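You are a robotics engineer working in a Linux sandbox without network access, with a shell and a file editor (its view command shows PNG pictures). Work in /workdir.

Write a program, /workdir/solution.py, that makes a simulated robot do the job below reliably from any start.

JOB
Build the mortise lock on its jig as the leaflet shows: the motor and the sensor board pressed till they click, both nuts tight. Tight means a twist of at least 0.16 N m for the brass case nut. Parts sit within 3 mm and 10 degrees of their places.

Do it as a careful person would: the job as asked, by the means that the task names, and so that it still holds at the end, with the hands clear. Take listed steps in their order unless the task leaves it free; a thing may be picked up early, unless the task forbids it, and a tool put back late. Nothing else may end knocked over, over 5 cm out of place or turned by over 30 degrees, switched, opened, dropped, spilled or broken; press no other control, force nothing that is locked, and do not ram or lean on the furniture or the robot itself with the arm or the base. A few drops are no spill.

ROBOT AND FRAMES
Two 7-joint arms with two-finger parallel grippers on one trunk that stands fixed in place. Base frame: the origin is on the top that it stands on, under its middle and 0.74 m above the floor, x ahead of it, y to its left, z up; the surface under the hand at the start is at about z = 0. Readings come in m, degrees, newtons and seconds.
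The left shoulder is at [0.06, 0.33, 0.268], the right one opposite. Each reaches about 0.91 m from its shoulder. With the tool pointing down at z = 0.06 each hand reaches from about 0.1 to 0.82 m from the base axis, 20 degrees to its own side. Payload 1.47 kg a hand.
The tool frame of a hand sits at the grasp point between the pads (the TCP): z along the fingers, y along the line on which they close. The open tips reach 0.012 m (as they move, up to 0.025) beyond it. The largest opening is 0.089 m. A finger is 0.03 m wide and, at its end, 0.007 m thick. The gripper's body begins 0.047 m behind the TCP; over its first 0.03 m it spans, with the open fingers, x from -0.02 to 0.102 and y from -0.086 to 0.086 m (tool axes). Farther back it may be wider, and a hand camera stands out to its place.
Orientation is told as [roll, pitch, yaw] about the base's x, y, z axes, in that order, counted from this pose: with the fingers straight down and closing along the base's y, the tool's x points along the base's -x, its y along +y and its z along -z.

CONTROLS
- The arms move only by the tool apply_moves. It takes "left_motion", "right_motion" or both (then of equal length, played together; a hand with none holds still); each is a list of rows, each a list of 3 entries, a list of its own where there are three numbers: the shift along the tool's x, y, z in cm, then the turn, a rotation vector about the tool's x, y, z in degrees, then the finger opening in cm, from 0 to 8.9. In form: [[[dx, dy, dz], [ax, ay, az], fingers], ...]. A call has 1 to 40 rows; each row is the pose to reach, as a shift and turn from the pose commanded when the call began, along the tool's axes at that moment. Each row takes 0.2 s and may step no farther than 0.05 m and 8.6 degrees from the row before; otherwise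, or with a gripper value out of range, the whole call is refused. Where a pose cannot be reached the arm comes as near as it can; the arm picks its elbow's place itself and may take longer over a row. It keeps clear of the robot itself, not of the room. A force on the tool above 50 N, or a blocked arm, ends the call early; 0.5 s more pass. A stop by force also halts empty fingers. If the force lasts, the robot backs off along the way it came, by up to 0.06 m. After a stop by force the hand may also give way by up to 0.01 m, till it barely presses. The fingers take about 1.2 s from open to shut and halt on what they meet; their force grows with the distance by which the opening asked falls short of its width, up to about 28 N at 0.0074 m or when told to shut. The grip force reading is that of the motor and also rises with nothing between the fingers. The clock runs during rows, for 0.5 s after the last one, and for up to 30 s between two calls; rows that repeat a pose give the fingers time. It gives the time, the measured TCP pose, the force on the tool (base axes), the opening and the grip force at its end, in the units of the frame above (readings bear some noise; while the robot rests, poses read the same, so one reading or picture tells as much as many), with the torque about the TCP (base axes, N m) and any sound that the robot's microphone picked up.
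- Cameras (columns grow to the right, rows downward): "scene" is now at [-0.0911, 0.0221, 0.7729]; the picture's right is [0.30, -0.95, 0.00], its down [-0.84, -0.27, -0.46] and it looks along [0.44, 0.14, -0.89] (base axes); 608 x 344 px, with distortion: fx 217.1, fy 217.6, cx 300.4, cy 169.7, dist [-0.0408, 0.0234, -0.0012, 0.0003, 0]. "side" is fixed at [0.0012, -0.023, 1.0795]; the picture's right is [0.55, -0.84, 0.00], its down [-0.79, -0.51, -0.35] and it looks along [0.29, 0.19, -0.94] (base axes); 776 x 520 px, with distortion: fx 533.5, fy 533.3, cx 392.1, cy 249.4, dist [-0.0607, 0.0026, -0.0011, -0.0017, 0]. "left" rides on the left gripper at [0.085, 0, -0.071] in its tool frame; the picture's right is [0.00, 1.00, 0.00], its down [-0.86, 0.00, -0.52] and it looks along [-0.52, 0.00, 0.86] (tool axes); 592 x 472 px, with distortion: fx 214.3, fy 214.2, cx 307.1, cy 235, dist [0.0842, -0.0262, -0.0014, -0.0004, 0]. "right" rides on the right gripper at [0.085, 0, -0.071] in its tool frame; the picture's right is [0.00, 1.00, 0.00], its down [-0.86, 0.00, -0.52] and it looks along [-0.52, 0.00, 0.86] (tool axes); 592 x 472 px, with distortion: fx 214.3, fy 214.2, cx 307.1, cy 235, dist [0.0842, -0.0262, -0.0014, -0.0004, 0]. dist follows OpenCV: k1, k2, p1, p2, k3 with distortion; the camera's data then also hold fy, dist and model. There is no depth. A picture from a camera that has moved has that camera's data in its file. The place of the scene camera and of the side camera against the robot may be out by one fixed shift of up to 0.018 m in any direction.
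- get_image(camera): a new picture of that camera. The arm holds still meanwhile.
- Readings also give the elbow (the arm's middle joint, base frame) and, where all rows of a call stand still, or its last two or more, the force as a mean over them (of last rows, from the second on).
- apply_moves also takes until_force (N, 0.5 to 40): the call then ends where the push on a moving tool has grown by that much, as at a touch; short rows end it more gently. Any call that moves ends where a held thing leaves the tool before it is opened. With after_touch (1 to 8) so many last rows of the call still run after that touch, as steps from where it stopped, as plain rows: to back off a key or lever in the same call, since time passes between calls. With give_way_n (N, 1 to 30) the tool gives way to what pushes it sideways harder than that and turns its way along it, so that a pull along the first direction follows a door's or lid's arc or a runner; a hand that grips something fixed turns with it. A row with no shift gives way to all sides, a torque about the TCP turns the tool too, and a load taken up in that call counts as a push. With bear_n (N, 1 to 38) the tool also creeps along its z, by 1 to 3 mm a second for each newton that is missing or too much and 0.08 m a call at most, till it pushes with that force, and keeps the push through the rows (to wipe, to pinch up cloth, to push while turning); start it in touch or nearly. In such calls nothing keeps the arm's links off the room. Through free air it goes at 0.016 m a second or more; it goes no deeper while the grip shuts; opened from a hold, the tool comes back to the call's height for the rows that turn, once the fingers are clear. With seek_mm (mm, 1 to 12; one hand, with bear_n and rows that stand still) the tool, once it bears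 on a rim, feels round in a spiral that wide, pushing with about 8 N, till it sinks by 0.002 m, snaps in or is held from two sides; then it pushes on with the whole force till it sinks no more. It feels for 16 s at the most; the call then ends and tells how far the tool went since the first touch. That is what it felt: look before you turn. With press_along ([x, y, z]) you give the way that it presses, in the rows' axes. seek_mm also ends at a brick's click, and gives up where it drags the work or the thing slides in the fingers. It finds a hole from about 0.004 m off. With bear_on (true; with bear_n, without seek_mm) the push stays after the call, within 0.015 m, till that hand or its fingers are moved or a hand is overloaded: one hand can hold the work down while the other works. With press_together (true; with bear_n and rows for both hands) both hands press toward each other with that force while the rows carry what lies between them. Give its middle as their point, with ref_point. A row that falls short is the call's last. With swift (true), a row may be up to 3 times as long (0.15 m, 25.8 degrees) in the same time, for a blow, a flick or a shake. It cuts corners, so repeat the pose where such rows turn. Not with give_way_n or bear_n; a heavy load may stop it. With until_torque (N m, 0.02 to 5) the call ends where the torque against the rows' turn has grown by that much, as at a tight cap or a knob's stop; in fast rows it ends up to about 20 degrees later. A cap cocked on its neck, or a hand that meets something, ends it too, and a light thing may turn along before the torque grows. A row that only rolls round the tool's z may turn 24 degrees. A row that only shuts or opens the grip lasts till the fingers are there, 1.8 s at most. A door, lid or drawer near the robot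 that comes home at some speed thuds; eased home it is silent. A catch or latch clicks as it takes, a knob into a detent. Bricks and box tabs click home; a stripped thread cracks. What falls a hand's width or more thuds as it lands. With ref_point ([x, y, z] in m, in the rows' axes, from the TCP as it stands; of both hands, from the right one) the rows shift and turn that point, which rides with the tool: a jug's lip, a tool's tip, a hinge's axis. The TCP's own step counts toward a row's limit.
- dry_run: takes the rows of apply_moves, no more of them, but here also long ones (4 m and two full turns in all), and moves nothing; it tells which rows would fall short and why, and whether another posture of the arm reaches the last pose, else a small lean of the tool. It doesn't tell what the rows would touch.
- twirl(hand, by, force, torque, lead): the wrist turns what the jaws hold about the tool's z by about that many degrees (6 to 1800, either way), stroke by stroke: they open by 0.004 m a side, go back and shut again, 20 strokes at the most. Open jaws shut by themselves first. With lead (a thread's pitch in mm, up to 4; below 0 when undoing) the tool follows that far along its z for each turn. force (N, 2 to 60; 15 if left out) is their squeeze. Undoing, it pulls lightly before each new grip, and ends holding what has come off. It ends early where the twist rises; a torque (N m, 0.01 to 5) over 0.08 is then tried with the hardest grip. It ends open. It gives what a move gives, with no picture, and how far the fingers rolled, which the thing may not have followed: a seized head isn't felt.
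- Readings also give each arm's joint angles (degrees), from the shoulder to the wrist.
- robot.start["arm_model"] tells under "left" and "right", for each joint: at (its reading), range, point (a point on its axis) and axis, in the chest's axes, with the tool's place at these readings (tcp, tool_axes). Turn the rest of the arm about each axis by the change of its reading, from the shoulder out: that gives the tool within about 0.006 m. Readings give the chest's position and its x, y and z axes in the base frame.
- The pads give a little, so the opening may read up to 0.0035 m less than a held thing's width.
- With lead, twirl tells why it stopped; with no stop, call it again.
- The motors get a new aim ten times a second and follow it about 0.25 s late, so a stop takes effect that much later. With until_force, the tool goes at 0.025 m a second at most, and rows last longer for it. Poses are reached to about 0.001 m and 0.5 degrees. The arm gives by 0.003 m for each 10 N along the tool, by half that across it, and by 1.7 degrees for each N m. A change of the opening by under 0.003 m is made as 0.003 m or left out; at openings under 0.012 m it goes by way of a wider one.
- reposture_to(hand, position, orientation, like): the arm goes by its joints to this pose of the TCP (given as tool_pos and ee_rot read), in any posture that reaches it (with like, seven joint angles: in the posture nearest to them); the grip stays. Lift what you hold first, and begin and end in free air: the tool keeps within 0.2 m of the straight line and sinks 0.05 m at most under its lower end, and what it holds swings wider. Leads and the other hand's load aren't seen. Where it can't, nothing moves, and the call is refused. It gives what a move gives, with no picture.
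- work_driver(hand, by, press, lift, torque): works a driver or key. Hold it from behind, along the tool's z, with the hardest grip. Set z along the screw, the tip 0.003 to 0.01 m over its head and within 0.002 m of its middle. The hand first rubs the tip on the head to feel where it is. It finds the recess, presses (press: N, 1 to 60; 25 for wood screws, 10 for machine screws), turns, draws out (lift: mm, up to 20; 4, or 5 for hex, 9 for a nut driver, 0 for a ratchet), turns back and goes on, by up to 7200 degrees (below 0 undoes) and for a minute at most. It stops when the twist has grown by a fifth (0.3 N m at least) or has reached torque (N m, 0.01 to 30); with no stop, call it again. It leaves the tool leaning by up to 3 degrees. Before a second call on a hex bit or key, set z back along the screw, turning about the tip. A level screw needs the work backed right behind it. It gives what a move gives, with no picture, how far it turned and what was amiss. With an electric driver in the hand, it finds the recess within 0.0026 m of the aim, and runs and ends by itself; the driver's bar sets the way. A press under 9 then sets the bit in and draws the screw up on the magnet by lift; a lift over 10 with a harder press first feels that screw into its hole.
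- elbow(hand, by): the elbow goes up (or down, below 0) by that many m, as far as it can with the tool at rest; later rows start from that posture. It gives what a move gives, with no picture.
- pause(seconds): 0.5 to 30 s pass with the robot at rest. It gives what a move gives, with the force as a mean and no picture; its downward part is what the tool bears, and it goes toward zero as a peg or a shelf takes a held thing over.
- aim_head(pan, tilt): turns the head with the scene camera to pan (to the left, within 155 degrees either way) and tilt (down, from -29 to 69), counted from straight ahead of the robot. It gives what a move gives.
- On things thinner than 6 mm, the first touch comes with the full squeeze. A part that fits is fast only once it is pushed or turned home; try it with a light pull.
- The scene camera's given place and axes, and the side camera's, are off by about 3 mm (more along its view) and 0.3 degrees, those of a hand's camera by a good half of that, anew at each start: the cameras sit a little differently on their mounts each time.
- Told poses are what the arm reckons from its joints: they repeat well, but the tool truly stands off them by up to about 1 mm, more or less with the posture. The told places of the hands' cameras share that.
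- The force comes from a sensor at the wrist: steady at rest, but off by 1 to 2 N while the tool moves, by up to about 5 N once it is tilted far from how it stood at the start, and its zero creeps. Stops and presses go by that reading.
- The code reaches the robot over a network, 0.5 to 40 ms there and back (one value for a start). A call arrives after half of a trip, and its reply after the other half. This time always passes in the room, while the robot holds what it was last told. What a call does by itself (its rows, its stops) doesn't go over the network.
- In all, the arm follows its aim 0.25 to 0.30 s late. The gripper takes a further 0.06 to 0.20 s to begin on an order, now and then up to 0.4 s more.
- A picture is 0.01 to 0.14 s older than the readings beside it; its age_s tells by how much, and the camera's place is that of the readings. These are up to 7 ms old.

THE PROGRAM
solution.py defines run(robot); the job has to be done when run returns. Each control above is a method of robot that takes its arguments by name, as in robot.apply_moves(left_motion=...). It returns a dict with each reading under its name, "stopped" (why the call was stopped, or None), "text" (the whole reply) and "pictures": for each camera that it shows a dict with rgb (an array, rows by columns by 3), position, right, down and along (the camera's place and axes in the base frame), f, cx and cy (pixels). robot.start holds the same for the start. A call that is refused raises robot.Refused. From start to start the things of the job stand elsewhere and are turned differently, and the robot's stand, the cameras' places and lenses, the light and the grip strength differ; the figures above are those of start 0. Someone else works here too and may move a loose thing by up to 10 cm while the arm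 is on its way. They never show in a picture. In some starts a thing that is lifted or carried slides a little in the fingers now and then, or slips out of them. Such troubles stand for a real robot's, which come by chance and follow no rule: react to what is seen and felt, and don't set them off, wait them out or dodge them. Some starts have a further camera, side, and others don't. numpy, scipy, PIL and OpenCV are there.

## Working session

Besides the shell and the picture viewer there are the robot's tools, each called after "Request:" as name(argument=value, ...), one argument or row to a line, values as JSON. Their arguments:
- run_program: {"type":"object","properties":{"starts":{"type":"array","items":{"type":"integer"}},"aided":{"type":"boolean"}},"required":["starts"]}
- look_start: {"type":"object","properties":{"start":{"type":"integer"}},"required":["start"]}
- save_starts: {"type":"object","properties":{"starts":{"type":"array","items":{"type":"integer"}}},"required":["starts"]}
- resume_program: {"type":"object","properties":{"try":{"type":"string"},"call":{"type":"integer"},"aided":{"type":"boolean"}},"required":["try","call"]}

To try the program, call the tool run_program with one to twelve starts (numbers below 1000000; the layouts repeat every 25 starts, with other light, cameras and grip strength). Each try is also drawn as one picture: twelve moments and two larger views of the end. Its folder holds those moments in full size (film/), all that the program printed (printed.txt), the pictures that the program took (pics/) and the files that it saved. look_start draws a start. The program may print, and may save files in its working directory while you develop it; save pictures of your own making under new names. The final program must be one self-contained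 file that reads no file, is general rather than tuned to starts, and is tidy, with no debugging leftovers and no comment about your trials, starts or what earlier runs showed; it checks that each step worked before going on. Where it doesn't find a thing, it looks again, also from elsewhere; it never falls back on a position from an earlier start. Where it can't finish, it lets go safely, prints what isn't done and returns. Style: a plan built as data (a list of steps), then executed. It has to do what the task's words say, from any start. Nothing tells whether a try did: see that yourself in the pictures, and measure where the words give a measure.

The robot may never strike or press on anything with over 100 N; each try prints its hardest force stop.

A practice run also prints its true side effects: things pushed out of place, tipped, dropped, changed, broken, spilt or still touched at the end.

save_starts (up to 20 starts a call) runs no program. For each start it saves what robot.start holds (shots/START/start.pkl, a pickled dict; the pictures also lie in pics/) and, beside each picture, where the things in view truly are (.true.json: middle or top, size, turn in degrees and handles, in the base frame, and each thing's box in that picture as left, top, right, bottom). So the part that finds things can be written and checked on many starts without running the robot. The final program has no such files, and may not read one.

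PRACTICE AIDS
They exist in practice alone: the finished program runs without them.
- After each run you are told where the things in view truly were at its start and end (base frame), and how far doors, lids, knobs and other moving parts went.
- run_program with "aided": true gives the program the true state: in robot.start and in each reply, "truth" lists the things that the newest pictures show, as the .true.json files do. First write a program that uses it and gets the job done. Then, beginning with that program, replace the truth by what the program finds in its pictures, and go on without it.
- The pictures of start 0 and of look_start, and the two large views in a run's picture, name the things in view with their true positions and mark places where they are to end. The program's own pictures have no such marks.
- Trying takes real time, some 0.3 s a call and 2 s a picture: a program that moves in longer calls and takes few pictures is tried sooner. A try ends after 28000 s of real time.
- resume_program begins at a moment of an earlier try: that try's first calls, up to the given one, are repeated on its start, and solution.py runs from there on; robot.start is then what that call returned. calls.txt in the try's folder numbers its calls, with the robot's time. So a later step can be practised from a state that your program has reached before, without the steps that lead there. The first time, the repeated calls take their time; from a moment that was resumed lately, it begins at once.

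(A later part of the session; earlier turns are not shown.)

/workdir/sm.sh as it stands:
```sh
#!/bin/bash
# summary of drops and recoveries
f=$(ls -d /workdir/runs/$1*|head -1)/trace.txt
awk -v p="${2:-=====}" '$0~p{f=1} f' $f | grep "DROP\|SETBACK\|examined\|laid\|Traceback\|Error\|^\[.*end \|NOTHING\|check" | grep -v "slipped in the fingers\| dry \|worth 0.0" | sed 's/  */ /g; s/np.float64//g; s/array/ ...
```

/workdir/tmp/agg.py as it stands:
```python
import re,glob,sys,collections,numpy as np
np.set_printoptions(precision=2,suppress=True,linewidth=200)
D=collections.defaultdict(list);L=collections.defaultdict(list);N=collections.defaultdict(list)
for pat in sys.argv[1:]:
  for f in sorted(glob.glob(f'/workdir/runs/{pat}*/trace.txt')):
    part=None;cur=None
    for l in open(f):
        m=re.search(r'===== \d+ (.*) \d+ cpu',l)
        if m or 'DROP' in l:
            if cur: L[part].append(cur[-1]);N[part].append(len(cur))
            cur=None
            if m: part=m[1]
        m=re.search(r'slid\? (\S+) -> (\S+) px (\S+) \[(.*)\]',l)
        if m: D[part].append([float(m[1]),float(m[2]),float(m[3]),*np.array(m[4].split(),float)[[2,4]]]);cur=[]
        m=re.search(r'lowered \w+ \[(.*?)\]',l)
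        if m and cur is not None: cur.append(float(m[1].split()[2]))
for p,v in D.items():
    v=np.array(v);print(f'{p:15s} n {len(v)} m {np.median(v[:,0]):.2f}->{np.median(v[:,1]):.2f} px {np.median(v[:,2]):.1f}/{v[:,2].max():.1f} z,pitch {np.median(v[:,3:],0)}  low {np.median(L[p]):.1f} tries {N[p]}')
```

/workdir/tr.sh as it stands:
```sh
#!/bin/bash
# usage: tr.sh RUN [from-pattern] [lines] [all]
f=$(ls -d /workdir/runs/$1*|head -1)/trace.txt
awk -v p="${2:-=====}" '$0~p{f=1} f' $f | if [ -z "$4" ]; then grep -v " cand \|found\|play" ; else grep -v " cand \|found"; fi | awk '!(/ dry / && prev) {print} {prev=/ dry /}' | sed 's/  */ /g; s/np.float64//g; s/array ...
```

Request:
run_program(
  starts=[1,10,11,25,27,30],
  aided=true,
)

```text
start 1: the program ran to its end; ended at 780 s after 717 calls; force stops 0; side effects: none; picture: runs/025_start1/film.png
truly, at the start (base frame, m): brass latch bolt middle [0.419, 0.195, 0.009], turned -1.0 degrees; red bolt spring middle [0.281, 0.47, 0.006], turned -143.0 degrees; bronze follower middle [0.186, 0.162, 0.01], turned -75.0 degrees; steel dead bolt middle [0.516, 0.524, 0.009], turned -18.0 degrees; brass tumbler plate middle [0.373, 0.371, 0.018], turned -101.0 degrees; blue tumbler plate middle [0.382, 0.422, 0.018], turned -101.0 degrees; copper tumbler plate middle [0.392, 0.473, 0.018], turned -101.0 degrees; large white gear middle [0.266, -0.197, 0.008], turned 164.0 degrees; small black gear middle [0.397, -0.172, 0.008], turned 51.0 degrees; yellow spacer sleeve middle [0.187, 0.495, 0.01], turned 151.0 degrees; yellow spacer sleeve middle [0.408, 0.256, 0.01], turned -7.0 degrees; mortise case cover middle [0.505, -0.193, 0.014], turned 89.0 degrees; square handle bar middle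 [0.433, 0.592, 0.04], turned -101.0 degrees; brass case nut middle [0.199, 0.068, 0.009], turned -56.0 degrees; brass case nut middle [0.389, -0.081, 0.009], turned -87.0 degrees; worm drive motor middle [0.458, 0.065, 0.008], turned -12.0 degrees
truly, at the end (base frame, m): brass latch bolt middle [0.322, 0.24, 0.024], turned -90.0 degrees; red bolt spring middle [0.276, 0.239, 0.021], turned 90.0 degrees; bronze follower middle [0.304, 0.219, 0.025], turned -91.0 degrees; steel dead bolt middle [0.309, 0.166, 0.024], turned -90.0 degrees; brass tumbler plate middle [0.299, 0.168, 0.021], turned -90.0 degrees; blue tumbler plate middle [0.3, 0.168, 0.025], turned -90.0 degrees; copper tumbler plate middle [0.299, 0.168, 0.029], turned -89.0 degrees; large white gear middle [0.293, 0.123, 0.023], turned 119.0 degrees; small black gear middle [0.318, 0.108, 0.023], turned 7.0 degrees; yellow spacer sleeve middle [0.266, 0.141, 0.025], turned 30.0 degrees; yellow spacer sleeve middle [0.34, 0.205, 0.025], turned 8.0 degrees; mortise case cover middle [0.303, 0.17, 0.033], turned -90.0 degrees; square handle bar middle [0.433, 0.592, 0.04], turned -101.0 degrees; brass case nut middle [0.123, 0.049, 0.009], turned -56.0 degrees; brass case nut middle [0.389, -0.081, 0.009], turned -87.0 degrees; worm drive motor middle [0.297, 0.091, 0.023], turned -91.0 degrees
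Stopped because the left arm did not get through: None. Not fitted: nut, nut, bar.

start 10: the program ran to its end; ended at 772 s after 451 calls; force stops 1, the hardest at 50 N; side effects: none; picture: runs/025_start10/film.png
truly, at the start (base frame, m): brass latch bolt middle [0.41, 0.131, 0.009], turned -113.0 degrees; red bolt spring middle [0.475, 0.504, 0.006], turned 16.0 degrees; bronze follower middle [0.315, 0.501, 0.01], turned -11.0 degrees; steel dead bolt middle [0.192, 0.482, 0.009], turned 0.0 degrees; brass tumbler plate middle [0.4, 0.336, 0.018], turned -89.0 degrees; blue tumbler plate middle [0.399, 0.388, 0.018], turned -89.0 degrees; copper tumbler plate middle [0.398, 0.44, 0.018], turned -89.0 degrees; large white gear middle [0.45, 0.267, 0.008], turned 49.0 degrees; small black gear middle [0.176, 0.256, 0.008], turned -141.0 degrees; yellow spacer sleeve middle [0.251, 0.436, 0.01], turned 60.0 degrees; yellow spacer sleeve middle [0.524, 0.588, 0.01], turned 146.0 degrees; mortise case cover middle [0.415, -0.175, 0.014], turned -34.0 degrees; square handle bar middle [0.414, 0.564, 0.04], turned -89.0 degrees; brass case nut middle [0.402, 0.014, 0.009], turned -115.0 degrees; brass case nut middle [0.206, 0.086, 0.009], turned -173.0 degrees; worm drive motor middle [0.135, 0.07, 0.008], turned 5.0 degrees
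truly, at the end (base frame, m): brass latch bolt middle [0.41, 0.131, 0.009], turned -113.0 degrees; red bolt spring middle [0.552, 0.56, 0.006], turned 16.0 degrees; bronze follower middle [0.315, 0.501, 0.01], turned -11.0 degrees; steel dead bolt middle [0.192, 0.482, 0.009], turned 0.0 degrees; brass tumbler plate middle [0.4, 0.336, 0.018], turned -89.0 degrees; blue tumbler plate middle [0.399, 0.388, 0.018], turned -89.0 degrees; copper tumbler plate middle [0.398, 0.44, 0.018], turned -89.0 degrees; large white gear middle [0.45, 0.267, 0.008], turned 49.0 degrees; small black gear middle [0.176, 0.256, 0.008], turned -141.0 degrees; yellow spacer sleeve middle [0.251, 0.436, 0.01], turned 60.0 degrees; yellow spacer sleeve middle [0.524, 0.588, 0.01], turned 146.0 degrees; mortise case cover middle [0.415, -0.175, 0.014], turned -34.0 degrees; square handle bar middle [0.414, 0.562, 0.04], turned -89.0 degrees; brass case nut middle [0.402, 0.014, 0.009], turned -115.0 degrees; brass case nut middle [0.206, 0.086, 0.009], turned -173.0 degrees; worm drive motor middle [0.135, 0.07, 0.008], turned 5.0 degrees
Stopped because there is no way to take the spring. Not fitted: spring, latch bolt, dead bolt, follower, brass tumbler, blue tumbler, copper tumbler, sensor board, motor, black gear, white gear, sleeve, sleeve, cover, nut, nut, bar.

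start 11: the program ran to its end; ended at 1196 s after 802 calls; force stops 0; side effects: none; picture: runs/025_start11/film.png
truly, at the start (base frame, m): brass latch bolt middle [0.261, 0.365, 0.009], turned 138.0 degrees; red bolt spring middle [0.432, 0.261, 0.006], turned 123.0 degrees; bronze follower middle [0.24, 0.474, 0.01], turned -176.0 degrees; steel dead bolt middle [0.516, 0.527, 0.009], turned 174.0 degrees; brass tumbler plate middle [0.418, 0.335, 0.018], turned -93.0 degrees; blue tumbler plate middle [0.42, 0.387, 0.018], turned -93.0 degrees; copper tumbler plate middle [0.423, 0.439, 0.018], turned -93.0 degrees; large white gear middle [0.125, 0.043, 0.008], turned -9.0 degrees; small black gear middle [0.36, -0.165, 0.008], turned 113.0 degrees; yellow spacer sleeve middle [0.29, 0.548, 0.01], turned 27.0 degrees; yellow spacer sleeve middle [0.329, 0.688, 0.01], turned -45.0 degrees; mortise case cover middle [0.444, -0.195, 0.014], turned -88.0 degrees; square handle bar middle [0.447, 0.562, 0.04], turned -93.0 degrees; brass case nut middle [0.398, 0.102, 0.009], turned 63.0 degrees; brass case nut middle [0.423, -0.009, 0.009], turned 98.0 degrees; worm drive motor middle [0.549, -0.129, 0.008], turned -163.0 degrees
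truly, at the end (base frame, m): brass latch bolt middle [0.322, 0.24, 0.024], turned -89.0 degrees; red bolt spring middle [0.276, 0.24, 0.021], turned -90.0 degrees; bronze follower middle [0.304, 0.219, 0.025], turned -91.0 degrees; steel dead bolt middle [0.309, 0.166, 0.024], turned -90.0 degrees; brass tumbler plate middle [0.299, 0.168, 0.021], turned -90.0 degrees; blue tumbler plate middle [0.299, 0.168, 0.025], turned -90.0 degrees; copper tumbler plate middle [0.3, 0.168, 0.029], turned -89.0 degrees; large white gear middle [0.293, 0.124, 0.023], turned 52.0 degrees; small black gear middle [0.318, 0.108, 0.023], turned 67.0 degrees; yellow spacer sleeve middle [0.339, 0.206, 0.025], turned -20.0 degrees; mortise case cover middle [0.304, 0.17, 0.033], turned -90.0 degrees; square handle bar middle [0.304, 0.205, 0.047], turned 179.0 degrees; brass case nut middle [0.266, 0.141, 0.046], turned -87.0 degrees; brass case nut middle [0.339, 0.206, 0.046], turned 52.0 degrees; worm drive motor middle [0.296, 0.091, 0.023], turned -91.0 degrees; bolt sensor board middle [0.344, 0.124, 0.023], turned -89.0 degrees

start 25: the program ran to its end; ended at 1235 s after 842 calls; force stops 0; side effects: none; picture: runs/025_start25/film.png
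truly, at the start (base frame, m): brass latch bolt middle [0.507, 0.427, 0.009], turned -37.0 degrees; red bolt spring middle [0.443, 0.237, 0.006], turned -137.0 degrees; bronze follower middle [0.248, 0.515, 0.01], turned -23.0 degrees; steel dead bolt middle [0.369, 0.696, 0.009], turned 105.0 degrees; brass tumbler plate middle [0.402, 0.358, 0.018], turned -80.0 degrees; blue tumbler plate middle [0.393, 0.41, 0.018], turned -80.0 degrees; copper tumbler plate middle [0.384, 0.461, 0.018], turned -80.0 degrees; large white gear middle [0.228, -0.042, 0.008], turned -8.0 degrees; small black gear middle [0.427, -0.151, 0.008], turned 179.0 degrees; yellow spacer sleeve middle [0.384, 0.642, 0.01], turned 157.0 degrees; yellow spacer sleeve middle [0.249, 0.409, 0.01], turned -5.0 degrees; mortise case cover middle [0.427, 0.021, 0.014], turned -97.0 degrees; square handle bar middle [0.379, 0.586, 0.04], turned -80.0 degrees; brass case nut middle [0.475, -0.119, 0.009], turned 1.0 degrees; brass case nut middle [0.36, -0.202, 0.009], turned -80.0 degrees; worm drive motor middle [0.147, -0.217, 0.008], turned -175.0 degrees
truly, at the end (base frame, m): brass latch bolt middle [0.322, 0.24, 0.024], turned -90.0 degrees; red bolt spring middle [0.277, 0.24, 0.021], turned -90.0 degrees; bronze follower middle [0.304, 0.219, 0.025], turned -91.0 degrees; steel dead bolt middle [0.308, 0.166, 0.024], turned -90.0 degrees; brass tumbler plate middle [0.299, 0.168, 0.021], turned -90.0 degrees; blue tumbler plate middle [0.3, 0.168, 0.025], turned -90.0 degrees; copper tumbler plate middle [0.299, 0.168, 0.029], turned -90.0 degrees; large white gear middle [0.293, 0.124, 0.023], turned 37.0 degrees; small black gear middle [0.318, 0.108, 0.023], turned 134.0 degrees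; yellow spacer sleeve middle [0.266, 0.14, 0.025], turned 112.0 degrees; yellow spacer sleeve middle [0.34, 0.206, 0.025], turned -20.0 degrees; mortise case cover middle [0.304, 0.169, 0.033], turned -90.0 degrees; square handle bar middle [0.304, 0.205, 0.047], turned 179.0 degrees; brass case nut middle [0.266, 0.141, 0.046], turned -56.0 degrees; brass case nut middle [0.339, 0.206, 0.046], turned -121.0 degrees; worm drive motor middle [0.297, 0.091, 0.023], turned -89.0 degrees

start 27: the program ran to its end; ended at 1480 s after 983 calls; force stops 0; side effects: none; picture: runs/025_start27/film.png
truly, at the start (base frame, m): brass latch bolt middle [0.205, 0.382, 0.009], turned -11.0 degrees; red bolt spring middle [0.228, 0.546, 0.006], turned 117.0 degrees; bronze follower middle [0.503, 0.472, 0.01], turned 89.0 degrees; steel dead bolt middle [0.313, 0.664, 0.009], turned 143.0 degrees; brass tumbler plate middle [0.415, 0.352, 0.018], turned -90.0 degrees; blue tumbler plate middle [0.415, 0.404, 0.018], turned -90.0 degrees; copper tumbler plate middle [0.415, 0.456, 0.018], turned -90.0 degrees; large white gear middle [0.441, 0.18, 0.008], turned -177.0 degrees; small black gear middle [0.388, 0.079, 0.008], turned 135.0 degrees; yellow spacer sleeve middle [0.465, 0.298, 0.01], turned 83.0 degrees; yellow spacer sleeve middle [0.474, 0.385, 0.01], turned -52.0 degrees; mortise case cover middle [0.513, -0.238, 0.014], turned 90.0 degrees; square handle bar middle [0.433, 0.58, 0.04], turned -90.0 degrees; brass case nut middle [0.213, -0.036, 0.009], turned 35.0 degrees; brass case nut middle [0.464, -0.008, 0.009], turned 88.0 degrees; worm drive motor middle [0.156, -0.156, 0.008], turned 162.0 degrees
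truly, at the end (base frame, m): brass latch bolt middle [0.322, 0.24, 0.024], turned -90.0 degrees; red bolt spring middle [0.276, 0.239, 0.021], turned 90.0 degrees; bronze follower middle [0.303, 0.22, 0.025], turned -90.0 degrees; steel dead bolt middle [0.308, 0.166, 0.024], turned -90.0 degrees; brass tumbler plate middle [0.299, 0.168, 0.021], turned -91.0 degrees; blue tumbler plate middle [0.3, 0.168, 0.025], turned -90.0 degrees; copper tumbler plate middle [0.299, 0.168, 0.029], turned -90.0 degrees; large white gear middle [0.293, 0.124, 0.023], turned -177.0 degrees; small black gear middle [0.318, 0.108, 0.023], turned -150.0 degrees; yellow spacer sleeve middle [0.339, 0.206, 0.025], turned 53.0 degrees; yellow spacer sleeve middle [0.266, 0.14, 0.025], turned -98.0 degrees; mortise case cover middle [0.303, 0.17, 0.033], turned -90.0 degrees; square handle bar middle [0.303, 0.206, 0.047], turned 0.0 degrees; brass case nut middle [0.339, 0.206, 0.046], turned -9.0 degrees; brass case nut middle [0.266, 0.141, 0.046], turned 23.0 degrees; worm drive motor middle [0.297, 0.091, 0.023], turned -90.0 degrees

start 30: the program ran to its end; ended at 1274 s after 882 calls; force stops 0; side effects: none; picture: runs/025_start30/film.png
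truly, at the start (base frame, m): brass latch bolt middle [0.172, 0.333, 0.009], turned -138.0 degrees; red bolt spring middle [0.177, 0.272, 0.006], turned 168.0 degrees; bronze follower middle [0.414, 0.109, 0.01], turned 174.0 degrees; steel dead bolt middle [0.355, 0.675, 0.009], turned 37.0 degrees; brass tumbler plate middle [0.436, 0.356, 0.018], turned -87.0 degrees; blue tumbler plate middle [0.434, 0.408, 0.018], turned -87.0 degrees; copper tumbler plate middle [0.431, 0.46, 0.018], turned -87.0 degrees; large white gear middle [0.24, -0.082, 0.008], turned -86.0 degrees; small black gear middle [0.482, -0.146, 0.008], turned 45.0 degrees; yellow spacer sleeve middle [0.368, 0.498, 0.01], turned 116.0 degrees; yellow spacer sleeve middle [0.227, 0.433, 0.01], turned 98.0 degrees; mortise case cover middle [0.364, -0.238, 0.014], turned 92.0 degrees; square handle bar middle [0.443, 0.585, 0.04], turned -87.0 degrees; brass case nut middle [0.305, -0.087, 0.009], turned -93.0 degrees; brass case nut middle [0.433, -0.009, 0.009], turned -82.0 degrees; worm drive motor middle [0.426, 0.248, 0.008], turned -1.0 degrees
truly, at the end (base frame, m): brass latch bolt middle [0.322, 0.24, 0.024], turned -91.0 degrees; red bolt spring middle [0.275, 0.239, 0.021], turned -90.0 degrees; bronze follower middle [0.303, 0.219, 0.025], turned -89.0 degrees; steel dead bolt middle [0.309, 0.166, 0.024], turned -90.0 degrees; brass tumbler plate middle [0.299, 0.168, 0.021], turned -90.0 degrees; blue tumbler plate middle [0.299, 0.168, 0.025], turned -90.0 degrees; copper tumbler plate middle [0.3, 0.168, 0.029], turned -90.0 degrees; large white gear middle [0.293, 0.124, 0.023], turned -40.0 degrees; small black gear middle [0.318, 0.108, 0.023], turned -14.0 degrees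; yellow spacer sleeve middle [0.34, 0.206, 0.025], turned 86.0 degrees; yellow spacer sleeve middle [0.266, 0.14, 0.025], turned 8.0 degrees; mortise case cover middle [0.304, 0.169, 0.033], turned -90.0 degrees; square handle bar middle [0.304, 0.206, 0.047], turned -89.0 degrees; brass case nut middle [0.339, 0.206, 0.046], turned -145.0 degrees; brass case nut middle [0.266, 0.141, 0.046], turned -143.0 degrees; worm drive motor middle [0.297, 0.091, 0.023], turned -90.0 degrees
```

```bash
cd /workdir; W=230 ./tr.sh 025_start1/ "===== 14 nut 0" 30 all | grep -v "extra" | grep -v "w 88"; echo; W=230 ./tr.sh 025_start10 "===== 0 spring 0" 60 all | grep -v "extra\|w 88" | head -40; grep -n "stopped in" runs/025_start10/trace.txt | grep -v "as much as" | cut -c1-260 | head -5
```

```text
[90 96s] ===== 0 spring 0 cpu 20
[94 113s] way left cost 4.10 open 20.8 [475.89 500.36 27.08 105.85 0. ] [279.84 239.04 42.08 179.95 0. ]
[98 119s] play left 19 stopped in row 18 (left hand): the force on the tool passed its limit at 50 N (the reading [432.6 581.4 85.2 120.4 0.54] miss [-24.79 19.5 -28.12 -14.55] F [-0.1 1.6 1.5] w 20.3
[98 119s] note SETBACK the left arm did not get through: stopped in row 18 (left hand): the force on the tool passed its limit at 50 N (the readings are from after the stop); the commanded pose is now the measured one
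[98 119s] ===== 0 spring 1 cpu 20
[100 121s] play left 5 [432.8 580.8 115.2 120.6 0.45] miss [ 0.51 0.39 0. -0.2 ] F [-0.3 -0.1 -0.1] w 20.7
[112 132s] examined spring [474.79 504.2 5.5 ] worth 0.59 m 0.84 s 1.62 c 0.74 sh 0.76 su 0.98 [ 474.89 504.07 0.13 4.22 -163.97] err [ -0.48 0.26 -0.39 -179.97 0. ] TRUE [(([475., 504., 6.]), 0)] next [0.3, 0.07]
[113 132s] way left cost 4.10 open 20.8 [473.42 508.1 27.08 -73.97 0. ] [279.84 239.04 42.08 179.95 0. ]
[117 141s] play left 3 [491.2 445.3 56.9 -74.1 0.14] miss [-0.27 -0.26 0.18 0.13] F [0.8 0.1 0. ] w 20.3
[120 143s] play left 3 [472.5 508.5 56.7 -74. 0.1] miss [ 0.64 -0.77 0.38 0.03] F [ 0.2 -0.2 0.1] w 20.3
[121 143s] see spring m 0.50 c 0.37 [ 474.71 504.24 -0. 0. -164.42] d [-0. 0. -0. 0. 0. -0.01] err [-77.29 -55.76 -0.5 179.58 63. ]
[122 145s] play left 7 {'until_force': 4.0} [473.3 508. 33.2 -74. 0.1] miss [-0. -0.35 -0.12 -0.42] F [-0.1 -0.1 0.2] w 20.3
[123 146s] play left 5 {'until_force': 4.0} [473.5 508.3 26.5 -74.5 0.1] miss [ 0.23 -0.07 0.58 0.08] F [-0.3 -0.2 -0.1] w 20.3
[124 148s] gripped 0.0 of 10.8 [ 0. -0.2 -0.3] 19.8
[124 148s] note SETBACK the spring is not rightly between the fingers
[124 148s] ===== 0 spring 2 cpu 27
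[127 150s] play left 5 [473.2 507.7 56.9 -74.5 0.4] miss [-0.34 -0.52 0.01 0.06] F [ 0.2 -0.3 -0.2] w 3.9
[128 151s] play left 4 [473.7 508. 89.6 -74.6 0.4] miss [-0.08 0.26 -0.69 0.14] F [ 0.5 0.1 -0.3] w 3.9
[140 162s] examined spring [474.71 504.24 5.5 ] worth 0.54 m 0.79 s 1.58 c 0.68 sh 0.82 su 0.96 [552.03 559.85 0.79 0.99 15.29] err [ 0.01 -0.06 0.29 -0.71 63. ] TRUE [(([552., 560., 6.]), 63)] next [0.32, 0.16]
[151 179s] examined spring [552.01 559.94 6.29] worth 0.25 m 0.89 s 1.29 c 0.26 sh 0.22 su 1.00 [551.16 559.79 -0.12 3.61 15.02] err [-0.51 -0.13 -0.64 -0.98 63. ] TRUE [(([552., 560., 6.]), 63)] next [0.1, 0.1]
[151 179s] note SETBACK there is no way to take the spring
[151 179s] ===== 0 spring 3 cpu 54
139:[98 119s]   play left 19  stopped in row 18 (left hand): the force on the tool passed its limit at 50 N (the reading [432.6  581.4   85.2  120.4    0.54] miss [-24.79  19.5  -28.12 -14.55] F [-0.1  1.6  1.5] w 20.3
140:[98 119s] note SETBACK the left arm did not get through: stopped in row 18 (left hand): the force on the tool passed its limit at 50 N (the readings are from after the stop); the commanded pose is now the measured oneawk: fatal: cannot open file `/workdir/runs/025_start1/calls.txt/trace.txt' for reading: Not a directory
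```

```bash
cd /workdir && grep "found\|cand bar" runs/025_start10/trace.txt | sed 's/  */ /g; s/array//' | tail -32 | cut -c1-120; ln -sfn runs/025_start1 /tmp/x; awk '/===== 14 nut 0/{f=1} f' runs/025_start1/trace.txt | grep -v " cand \|extra\|w 88" | sed 's/  */ /g; s/np.float64//g; s/array//g' | cut -c1-230 | head -24
```

```text
[63 57s] found large carton (0.074, 0.31, ([646.09, 602.73, 0. , 0. , -92.42]))
[63 57s] found small carton (0.193, 0.51, ([ 648.19, -300.28, -0. , 0. , -86.07]))
[63 57s] found leaflet (0.105, 0.43, ([628.28, 170.09, 0. , 0. , -90.3 ]))
[90 96s] found tray (0.133, 0.54, ([398.21, 443.67, -0. , 0. , 90.79]))
[90 96s] found cover (0.438, 0.73, ([ 414.36, -175.06, 0. , 0. , -34.26]))
[90 96s] found large carton (0.209, 0.51, ([642.89, 600.38, 0. , 0. , -91.94]))
[90 96s] found small carton (0.264, 0.61, ([ 649.1 , -300.09, 0. , 0. , -86.13]))
[90 96s] found leaflet (0.343, 0.77, ([626.65, 173.91, 0. , 0. , -90.91]))
[90 96s] cand bar [0.91 0.64 0.46] [414.26 563.77 96.18]
[90 96s] cand bar [0.91 0.24 0. ] [379.59 321.46 -94.15]
[90 96s] cand bar [0.91 0.44 0.24] [744.65 355.04 21.09]
[90 96s] cand bar [0.88 0.41 0.38] [742.94 354.08 61.45]
[90 96s] cand bar [0.76 0.56 0.84] [750.02 380.89 82.54]
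[90 96s] cand bar [0.76 0.38 0.72] [768.96 380.68 9.15]
[90 96s] cand bar [0.65 0.26 0.4 ] [350.28 92.4 1.87]
[90 96s] cand bar [0.61 0.25 0.76] [344.65 91.56 46.36]
[90 96s] found copper tumbler (0.563, 0.77, ([398.21, 437.88, 16. , 0. , -89.36]))
[90 96s] found nut (0.53, 0.8, ([401.49, 13.98, 0. , 0. , 0. ]))
[90 96s] found follower (0.507, 0.77, ([327.25, 498.67, 0. , 0. , -11.25]))
[90 96s] found spring (0.481, 0.85, ([474.79, 504.2 , -0. , 0. , 15.85]))
[90 96s] found white gear (0.465, 0.71, ([450.01, 267.85, -0. , 0. , 0. ]))
[90 96s] found dead bolt (0.461, 0.76, ([191.51, 482.57, -0. , 0. , -0.6 ]))
[90 96s] found blue tumbler (0.455, 0.69, ([399.09, 385.9 , 16. , 0. , -88.75]))
[90 96s] found nut (0.453, 0.72, ([205.69, 85.61, -0. , 0. , -0. ]))
[90 96s] found black gear (0.344, 0.82, ([175.62, 257.18, 0. , 0. , 0. ]))
[90 96s] found sleeve (0.327, 0.9, ([524.13, 587.77, -0. , 0. , 0. ]))
[90 96s] found sensor board (0.304, 0.73, ([426.77, 188.76, 0. , 0. , 108.89]))
[90 96s] found sleeve (0.299, 0.85, ([251.35, 435.95, 0. , 0. , -0. ]))
[90 96s] found brass tumbler (0.297, 0.71, ([400.27, 334.26, 16. , 0. , -89.45]))
[90 96s] found motor (0.277, 0.69, ([134.22, 69.9 , 0. , 0. , 6.64]))
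[90 96s] found bar (0.198, 0.56, ([750.02, 380.89, 8. , 0. , 82.54]))
[90 96s] found latch bolt (0.127, 0.69, ([ 409.72, 131.22, -0. , 0. , -113.42]))
[613 683s] ===== 14 nut 0 cpu 82
[614 683s] way left cost 1.50 open 33.6 [198.19 67.72 37.43 90. 0. ] [338.91 205.54 75.23 29.96 0. ]
[618 689s] play left 13 [197.6 132.6 68. 90. 0.1] miss [ 0.12 0.59 -0.57 0. ] F [ 0. -0.4 0.1] w 33.5
[622 691s] play left 3 [197.6 67.3 67.5 90. 0.14] miss [ 0.42 0.59 -0.07 -0. ] F [-0.1 -0.6 0.3] w 33.5
[623 691s] see nut m 0.46 c 0.48 [198.39 68.15 -0. 0. 0. ] d [ 0. 0. -0. 0. -0. -0.] err [55.39 14.15 -0. 56. 0. ]
[624 694s] play left 8 {'until_force': 4.0} [198.4 67.6 43.4 90.1 0.14] miss [ 0.55 -0.01 0.03 -0.1 ] F [-0.1 -0.3 -0.1] w 33.5
[625 695s] play left 4 {'until_force': 4.0} [198.5 68.3 37.9 90.1 0.14] miss [-0.15 -0.11 -0.47 -0.1 ] F [ 0. -0.2 0. ] w 33.5
[626 696s] gripped 0.0 of 23.6 [-0.2 -0.1 -0.1] 22.7
[626 696s] note SETBACK the nut is not rightly between the fingers
[626 696s] ===== 14 nut 1 cpu 83
[629 699s] play left 5 [198.4 68.2 67.7 90.1 0.1] miss [-0.02 0.04 -0.13 -0.07] F [-0.2 -0.4 0.1] w 4.0
[642 712s] examined nut [198.39 68.15 9. ] worth 0.72 m 0.88 s 1.11 c 0.94 sh 1.13 su 0.96 [123.1 48.93 -0.16 1.42 161.78] err [ 0.03 -0.29 -0.16 -142.22 0. ] TRUE [(([123., 49., 9.]), 0), (([389., -81., 9.]), 0)] next [0.31, 0.31
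[653 730s] examined nut [123.03 48.71 8.84] worth 0.62 m 0.82 s 1.08 c 0.96 sh 1.10 su 0.93 [123.19 49.06 0.91 0.81 -46.34] err [ 0.1 -0.03 0.91 9.66 0. ] TRUE [(([123., 49., 9.]), 0), (([389., -81., 9.]), 0)] next [0.31, 0.31]
[654 730s] way left cost 1.48 open 33.6 [123.1 48.97 37.43 88.66 0. ] [338.91 205.54 75.23 29.96 0. ]
[655 746s] note SETBACK the left arm did not get through: None
[655 746s] ===== 14 nut 2 cpu 103
[656 746s] dry left hand would fall short: row 1 (row 1: the arm is stretched; short by 0.03 m and 0.0 degrees; no clear posture reaches the last pose from here; it does with the tool turned by [-29.0, -7.0, 0.0] de
[657 746s] dry left hand would fall short: row 1 (row 1: the arm is stretched; short by 0.028 m and 0.0 degrees; no clear posture reaches the last pose from here; it does with the tool turned by [-29.0, -7.0, 0.0] d
[659 748s] note SETBACK the left arm did not get through: None
[659 748s] ===== 14 nut 3 cpu 103
[660 748s] dry left hand would fall short: row 1 (row 1: the arm is stretched; short by 0.03 m and 0.0 degrees; no clear posture reaches the last pose from here; it does with the tool turned by [-29.0, -7.0, 0.0] de
[661 748s] dry left hand would fall short: row 1 (row 1: the arm is stretched; short by 0.028 m and 0.0 degrees; no clear posture reaches the last pose from here; it does with the tool turned by [-29.0, -7.0, 0.0] d
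[663 750s] note SETBACK the left arm did not get through: None
[663 750s] ===== 14 nut 4 cpu 103
```

```bash
cd /workdir && awk '/===== 14 nut 1/{f=1} f' runs/025_start1/trace.txt | grep -v " cand \|extra" | sed 's/  */ /g; s/np.float64//g; s/array//g' | cut -c1-200 | head -19; sed -i 's|^f=.*|f=$(ls -d /workdir/runs/$1 /workdir/runs/$1* 2>/dev/null\|head -1)/trace.txt|' tr.sh sm.sh
```

```text
[626 696s] ===== 14 nut 1 cpu 83
[629 699s] play left 5 [198.4 68.2 67.7 90.1 0.1] miss [-0.02 0.04 -0.13 -0.07] F [-0.2 -0.4 0.1] w 4.0
[632 703s] play left 9 [198. 68.8 102.2 27.5 0.22] miss [ 0.04 0.76 -0.2 0.36] F [-0.3 -0.3 0.2] w 88.0
[636 707s] play left 13 [198.3 68.5 101.7 117.6 0.1] miss [-0.36 -0.08 0.3 0.26] F [ 0. -0.5 0.2] w 88.0
[640 711s] play left 13 [ 198.4 67.8 101.6 -152.2 0.1] miss [-0.16 0.31 0.4 0.06] F [ 0.1 -0.3 0.1] w 88.0
[642 712s] examined nut [198.39 68.15 9. ] worth 0.72 m 0.88 s 1.11 c 0.94 sh 1.13 su 0.96 [123.1 48.93 -0.16 1.42 161.78] err [ 0.03 -0.29 -0.16 -142.22 0. ] TRUE [(([123., 49., 9.]), 0), (([389., -8
[644 722s] play left 3 [ 123. 49.4 101.9 -167.4 0.28] miss [ 0.12 -0.68 0.1 0.03] F [ 0.1 -0.6 0.3] w 88.0
[647 725s] play left 13 [123.7 49.2 398.6 102.6 0.22] miss [-0.33 -0.76 -0.6 0.03] F [0. 0.1 0.2] w 88.0
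[651 729s] play left 13 [122.7 48.2 397.9 12.8 0.22] miss [ 0.44 -0.43 0.1 -0.17] F [ 0.1 -0.5 0.5] w 88.0
[653 730s] examined nut [123.03 48.71 8.84] worth 0.62 m 0.82 s 1.08 c 0.96 sh 1.10 su 0.93 [123.19 49.06 0.91 0.81 -46.34] err [ 0.1 -0.03 0.91 9.66 0. ] TRUE [(([123., 49., 9.]), 0), (([389., -81., 
[654 730s] way left cost 1.48 open 33.6 [123.1 48.97 37.43 88.66 0. ] [338.91 205.54 75.23 29.96 0. ]
[655 746s] play left 19 [123.5 47.9 634.2 12.8 0.2] miss [-0.39 -0.76 27.77 -0.12] F [ 0. -0.5 0.2] w 88.0
[655 746s] note SETBACK the left arm did not get through: None
[655 746s] ===== 14 nut 2 cpu 103
[656 746s] dry left hand would fall short: row 1 (row 1: the arm is stretched; short by 0.03 m and 0.0 degrees; no clear posture reaches the last pose from here; it does with the tool turned by [-29.0
[657 746s] dry left hand would fall short: row 1 (row 1: the arm is stretched; short by 0.028 m and 0.0 degrees; no clear posture reaches the last pose from here; it does with the tool turned by [-29.
[658 747s] play left 2 [123.3 48.1 634. 12.8 0.22] miss [ 0.15 0.24 0.2 -0. ] F [ 0.1 -0.6 0.1] w 88.0
[659 748s] play left 4 [123.3 48.1 634. 12.8 0.22] miss [ 0.11 0.17 32.14 -0. ] F [ 0.2 -0.7 0.3] w 88.0
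[659 748s] note SETBACK the left arm did not get through: None
```

```bash
cd /workdir && for s in 11 25 27 30; do echo "== $s"; W=150 ./sm.sh 025_start$s | grep -v "check"; done; python tmp/agg.py 025 2>&1 | tail -22
```

```text
== 11
198 241s examined dead bolt 420.73 692.46 39.65 worth 0.75 m 0.71 410.08 698.19 -0.01 1.05 178.48 TRUE 410. 699. 9. 0 next 0.39 0.39
435 486s note SETBACK the motor has slid too far in the fingers
443 494s laid early 4.0 310.31 -44.02 4. 0.06 -90.09 hand 295.6 -44.1 33.7 -0.9 5.7
450 501s laid early 3.8 250.41 -43.67 3.8 0.05 -90.1  hand 235.7 -43.7 33.5 -0.9 5.7
465 517s examined motor 250.61 -43.87 7.45 worth 0.54 m 0.59 251.01 -44.47 0.02 0.82 -91.58 TRUE 251. -44. 8. 0 next 0.42 0.42
802 1196s end cpu 108 mem 407
== 25
350 370s note SETBACK the sensor board is not rightly between the fingers
365 384s examined sensor board 435.01 189.98 7.05 worth 0.76 m 0.71 485.16 226.65 0.17 1.47 -20.29 TRUE  next 0.35 0.32
392 431s laid early 0.5 335.74 -11.2 0.52 0.32 -29.95 hand 331.8 -9. 33.2 -30.2 0.32
458 514s laid early 0.1  196.77 -142.34 0.12 0.2 -179.76 hand  196.7 -125.9 29.3 -89.8 15.2
484 535s note SETBACK the motor has slid too far in the fingers
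493 543s laid early 4.7  165.47 82.66 4.73 0.05 -119.92 hand 151.4 90.7 34.5 -28.8 10. 
500 551s laid early 4.3  281.7 -121.4 4.36 0.11 -150.13 hand  273.6 -107.3 34.1 -59.01 10.1 
515 566s examined motor  281.86 -121.14 7.45 worth 0.65 m 0.70  283.33 -121.8 0.17 0.9 -147.74 TRUE  283. -122. 8. 0 next 0.54 0.54
842 1235s end cpu 106 mem 416
== 27
148 168s laid early -0.1 296.51 385.4 -0.04 0.17 -29.85 hand  301.4 393.8 28.7 -120.07 15.1 
241 282s laid early -0.1 318.18 492.08 -0.08 0.32 89.85 hand 306.4 498.7 30.3 -29.5 0.32
766 1159s note SETBACK the bar does not go into its seat
774 1168s laid early -1.6 178.28 108.69 -1.62 0.07 59.98 hand 172.8 98.7 76. 60.81 13.6 
789 1185s examined bar 178.09 108.3 32.  worth 0.71 m 0.86 179.79 111.55 4.76 89.84 -30.32 TRUE 164. 84. 4. 90 next 0.48 0.46
805 1226s laid early -0.1 178. 108.04 -0.01 0.2 -90.19 hand 178. 83.6 28.8 -90.5 60.1
821 1246s examined bar 178.09 108.3 32.  worth 0.26 m 0.79 177.6 108.77 -1.12 0.22 91.92 TRUE 178. 109. 32. 180 next 0.2 0.2
870 1319s note SETBACK the bar does not go into its seat
878 1328s laid early -2.1 178.31 109.04 -2.02 0.21 -29.89 hand 172.9 100.3 75. 58.5 12.5
893 1344s examined bar 178.09 108.3 32.  worth 0.74 m 0.84 141.16 49.79 4.34 89.94 148.17 TRUE 158. 77. 4. 90 next 0.53 0.52
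911 1387s laid early 8.3 158.07 68.21 8.21 0.2 -90.04 hand 182.9 68.2 43.7 0.44 59.8 
918 1395s laid early 0.0 177.48 28.4 0.04 0.29 -30.1  hand 199.2 16. 35.4 -29.77 60.1 
934 1413s examined bar 178.09 28.3 32.  worth 0.42 m 0.62 318.68 66.49 32.78 89.92 -89.85 TRUE 177. 29. 32. 0 next 0.41 0.41
945 1433s examined bar 286.68 66.4 32.83 worth 0.43 m 0.81  176.27 28.21 -0.44 0.91 -118.13 TRUE 177. 29. 32. 0 next 0.31 0.3
983 1480s end cpu 170 mem 404
== 30
114 139s laid early 0.2 173.35 110.9 0.06 3.7 120.28 hand 174.2 109.4 28.9 121.2 3.8
184 212s examined latch bolt 170.7 331.55 38.85 worth 0.85 m 0.73  173.91 328.11 0.42 2.58 -138.5  TRUE 175. 329. 9. 0 next 0.3 0.29
206 246s laid early -0.0  289.7 413.21 0.01 0.13 -120.03 hand 320.8 395.3 29.1 149.53 15.1 
415 443s examined copper tumbler 429.77 460.98 29.1  worth 0.66 m 0.70 430.21 458.58 16.59 0.42 -87.12 TRUE 431. 460. 18. 0 next 0.56 0.56
811 1166s examined bar 421.08 420.26 76.3  worth 0.55 m 0.66 445.1 416.53 12.3 89.37 149.43 TRUE 464. 445. 12. 90 next 0.42 0.37
828 1209s laid early 1.6  333.33 411.61 1.62 0.02 -119.96 hand  345.6 432.8 55.9 -120.52 30. 
844 1227s examined bar 332.45 411.67 32.  worth 0.23 m 0.64 330.87 409.91 -0.68 0.3 59.16 TRUE 332. 409. 32. 0 next 0.06 0.06
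882 1274s end cpu 129 mem 423
spring          n 5 m 0.58->0.92 px 0.8/1.9 z,pitch [-0.31  1.84]  low 3.6 tries [1, 1, 1, 1, 1]
latch bolt      n 5 m 0.64->0.69 px 0.7/1.1 z,pitch [-0.39 -0.02]  low 0.2 tries [1, 1, 1, 1, 1]
dead bolt       n 5 m 0.65->0.67 px 0.9/1.9 z,pitch [ 0.85 -0.8 ]  low -0.1 tries [1, 1, 1, 1, 1]
follower        n 5 m 0.52->0.59 px 0.8/1.8 z,pitch [-0.22  1.24]  low 0.0 tries [1, 1, 1, 3, 1]
brass tumbler   n 5 m 0.62->0.68 px 0.7/0.8 z,pitch [-0.07  0.35]  low 2.0 tries [1, 1, 1, 1, 1]
blue tumbler    n 5 m 0.74->0.76 px 0.6/1.1 z,pitch [0.13 0.03]  low 1.7 tries [1, 1, 1, 1, 1]
copper tumbler  n 5 m 0.68->0.69 px 0.3/0.9 z,pitch [ 0.03 -0.16]  low 1.4 tries [1, 1, 1, 1, 1]
sensor board    n 5 m 0.67->0.74 px 0.7/1.6 z,pitch [-0.46 -0.3 ]  low 1.3 tries [1, 1, 1, 1, 1]
motor           n 7 m 0.53->0.70 px 0.8/3.1 z,pitch [-0.44  0.75]  low 1.3 tries [2, 2, 1, 1, 2]
black gear      n 5 m 0.36->0.45 px 0.6/2.0 z,pitch [-0.5  -3.05]  low 0.1 tries [1, 5, 1, 1, 1]
white gear      n 5 m 0.57->0.65 px 0.5/0.7 z,pitch [-0.53  0.62]  low 0.1 tries [1, 1, 1, 1, 1]
sleeve          n 10 m 0.73->0.77 px 0.3/0.8 z,pitch [0.1  0.29]  low -0.2 tries [1, 1, 2, 2, 1, 2, 2, 1, 2, 1]
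cover           n 5 m 0.55->0.59 px 1.2/1.9 z,pitch [-0.12  0.02]  low -0.2 tries [1, 1, 1, 1, 1]
nut             n 8 m 0.78->0.87 px 0.4/1.2 z,pitch [-0.34  0.23]  low 5.9 tries [1, 1, 1, 1, 1, 1, 1, 1]
bar             n 6 m 0.61->0.85 px 4.7/7.7 z,pitch [4.4  0.24]  low 9.9 tries [16, 16]
```

```bash
cd /workdir && for s in 11 25; do W=170 ./tr.sh 025_start$s "===== 8 motor 0" 200 | grep "held\|slid\|gripped\|lowered" | head -9; echo; done;  W=170 ./tr.sh 025_start27 "===== 16 bar 0" 200 | grep "held\|slid\|gripped\|lowered\|see\|check" | awk '!(/lowered/ && n++%6)' | head -30
```

```text
[424 478s] gripped 20.0 of 20 [0.2 0.1 0.2] 28.6
[425 478s] held m 0.52 n 258 [-0.4 0.04 -0. -0. 0. 0.08] err [-0.12 -0.61 -0.59 -0.18 0. ]
[435 486s] held m 0.39 n 252 [-0.12 0.02 -0.11 0. 0.19 -0.14] err [ 0.5 -0.05 -0.76 0.26 0. ]
[435 486s] slid? 0.39 -> 0.69 px 2.4 [ 0.14 0.05 -2.3 -0. 5.69 -0.88]
[435 486s] note SETBACK the motor has slid too far in the fingers
[481 548s] gripped 20.0 of 20 [-0.1 -0.5 -0.2] 27.6
[482 548s] held m 0.64 n 252 [-0.25 0.01 -0. -0. 0. -1.25] err [ 0.41 -0.02 -0.55 0.85 0. ]
[491 554s] held m 0.62 n 250 [-0.07 -0.01 -0.06 -0. 0.24 0.11] err [ 0.85 0.25 -0.96 1.63 0. ]
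[491 554s] slid? 0.62 -> 0.72 px 0.4 [-0.05 -0.03 -0.28 -0. 0.75 0.21]

[449 505s] gripped 20.0 of 20.0 [0.2 0.1 0.1] 27.9
[450 505s] held m 0.43 n 225 [-0.26 0. -0. -0. 0. 0.11] err [-0.54 -1.15 -0.51 -0.26 0. ]
[473 527s] gripped 20.0 of 20 [0.2 0.2 0.1] 28.1
[474 527s] held m 0.30 n 246 [ 0. -0.04 -0. 0. -0. 1.1 ] err [-1.56 0.22 -0.55 -0.7 0. ]
[484 535s] held m 0.30 n 257 [ 0.02 -0. 0.02 0. -0.04 -0.04] err [ 0.32 -0.92 -0.48 -1.16 0. ]
[484 535s] slid? 0.30 -> 0.71 px 3.1 [-0.1 0.01 -1.58 0. 10.05 0.02]
[484 535s] note SETBACK the motor has slid too far in the fingers
[528 593s] gripped 20.0 of 20 [0. 0.3 0.2] 27.9
[529 593s] held m 0.36 n 257 [-0.23 0.03 -0. -0. 0. 1.09] err [-0.13 -0.63 -0.55 -1.49 0. ]

[727 1107s] see bar m 0.76 c 0.58 [433.07 579.75 8. 0. 90.8 ] d [ 0. 0. -0. 0. -0. 0.03] err [ 0.07 -0.25 -0. -179.2 0. ]
[730 1112s] gripped 8.1 of 8 [ 0. 0.4 -0.3] 28.2
[731 1112s] held m 0.35 n 85 [ 0.08 0.08 0. -0. -0. 1.1 ] err [ 0.44 -0.03 -0. 179.8 0. ]
[741 1120s] held m 0.56 n 84 [ 0.01 -0.02 0.02 0. -0.15 -0.01] err [ 0.21 0.34 -0.02 -179.99 0. ]
[741 1120s] slid? 0.56 -> 0.85 px 5.6 [ 0.01 -0.1 5.64 0. 13.57 -0.26]
[743 1125s] lowered True [ 0.21 0.66 15.26 0.05 -0.15 90.1 ] [-0.4 0.4 0.5]
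[752 1138s] lowered True [ 0.01 0.36 15.36 0.05 -0.15 90.1 ] [-0.4 0.2 0.3]
[761 1152s] lowered True [ 2.21 0.14 14.56 -0.18 0.07 89.67] [-0.4 0.2 0.3]
[796 1217s] gripped 8.1 of 8.0 [ 1.1 -0.5 -0.8] 27.6
[797 1217s] held m 0.55 n 117 [-0.1 0. -0. 0. 0. -0.02] err [ -0.9 0.03 0.89 179.78 90. ]
[831 1265s] see bar m 0.85 c 0.72 [177.36 108.7 -0. 0. 90.34] d [ 0. 0. -0. 0. 0. -0.04] err [ -0.64 -0.3 -0. -89.66 180. ]
[834 1270s] gripped 8.1 of 8 [0.1 0.5 0.2] 27.3
[835 1270s] held m 0.58 n 85 [ 0.05 -0.12 0. 0. -0. -1.73] err [ -0.52 -0.65 -0. -88.07 180. ]
[845 1278s] held m 0.61 n 75 [-0. 0.02 -0. -0. 0.01 0.02] err [ -0.1 0.02 -0.4 -88.79 180. ]
[845 1278s] slid? 0.61 -> 0.92 px 5.5 [ 0.01 0.06 5.71 -0. 12.29 0.12]
[850 1288s] lowered True [ 0.76 0.2 12.69 -0.32 -0.13 90.19] [-0.3 -0.3 0.2]
[859 1301s] lowered True [ 1.04 -0.33 12.66 -0.33 -0.44 90.15] [-0.4 -2.5 0.3]
[868 1315s] lowered True [ 0.56 0.22 12.19 -0.32 -0.13 90.09] [-0.2 -2.7 0.2]
[900 1374s] gripped 8.1 of 8.0 [ 1.2 -0.5 -0.8] 28.1
[901 1374s] held m 0.55 n 97 [0.05 0. 0. 0. 0. 0.5 ] err [-0.05 0.04 0.35 -0.22 90. ]
[954 1447s] see bar m 0.75 c 0.47 [ 177.12 28.6 -0. 0. -121.63] d [ 0.09 -0.05 -0. 0. -0. -1.64] err [ 0.12 -0.4 -0. -91.63 0. ]
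[957 1452s] gripped 8.1 of 8 [0. 0.2 0.4] 27.6
[958 1452s] held m 0.66 n 74 [ 0.02 0.04 0. -0. -0. 0.52] err [ 0.22 -0.74 0. -89.32 0. ]
[967 1458s] held m 0.74 n 74 [ 0.02 -0. 0.02 0. -0.05 -0.01] err [ -0.16 -0.77 0.08 -89.71 0. ]
[967 1458s] slid? 0.74 -> 0.90 px 3.8 [ 0. -0.01 3.17 0. -6.01 -0.02]
[978 1472s] check bar m 0.84 [ 0.09 0.12 -1.02 0.01 -0.49 -0.17] err [ 0.21 0.12 -1.02 -90.02 0. ]
```

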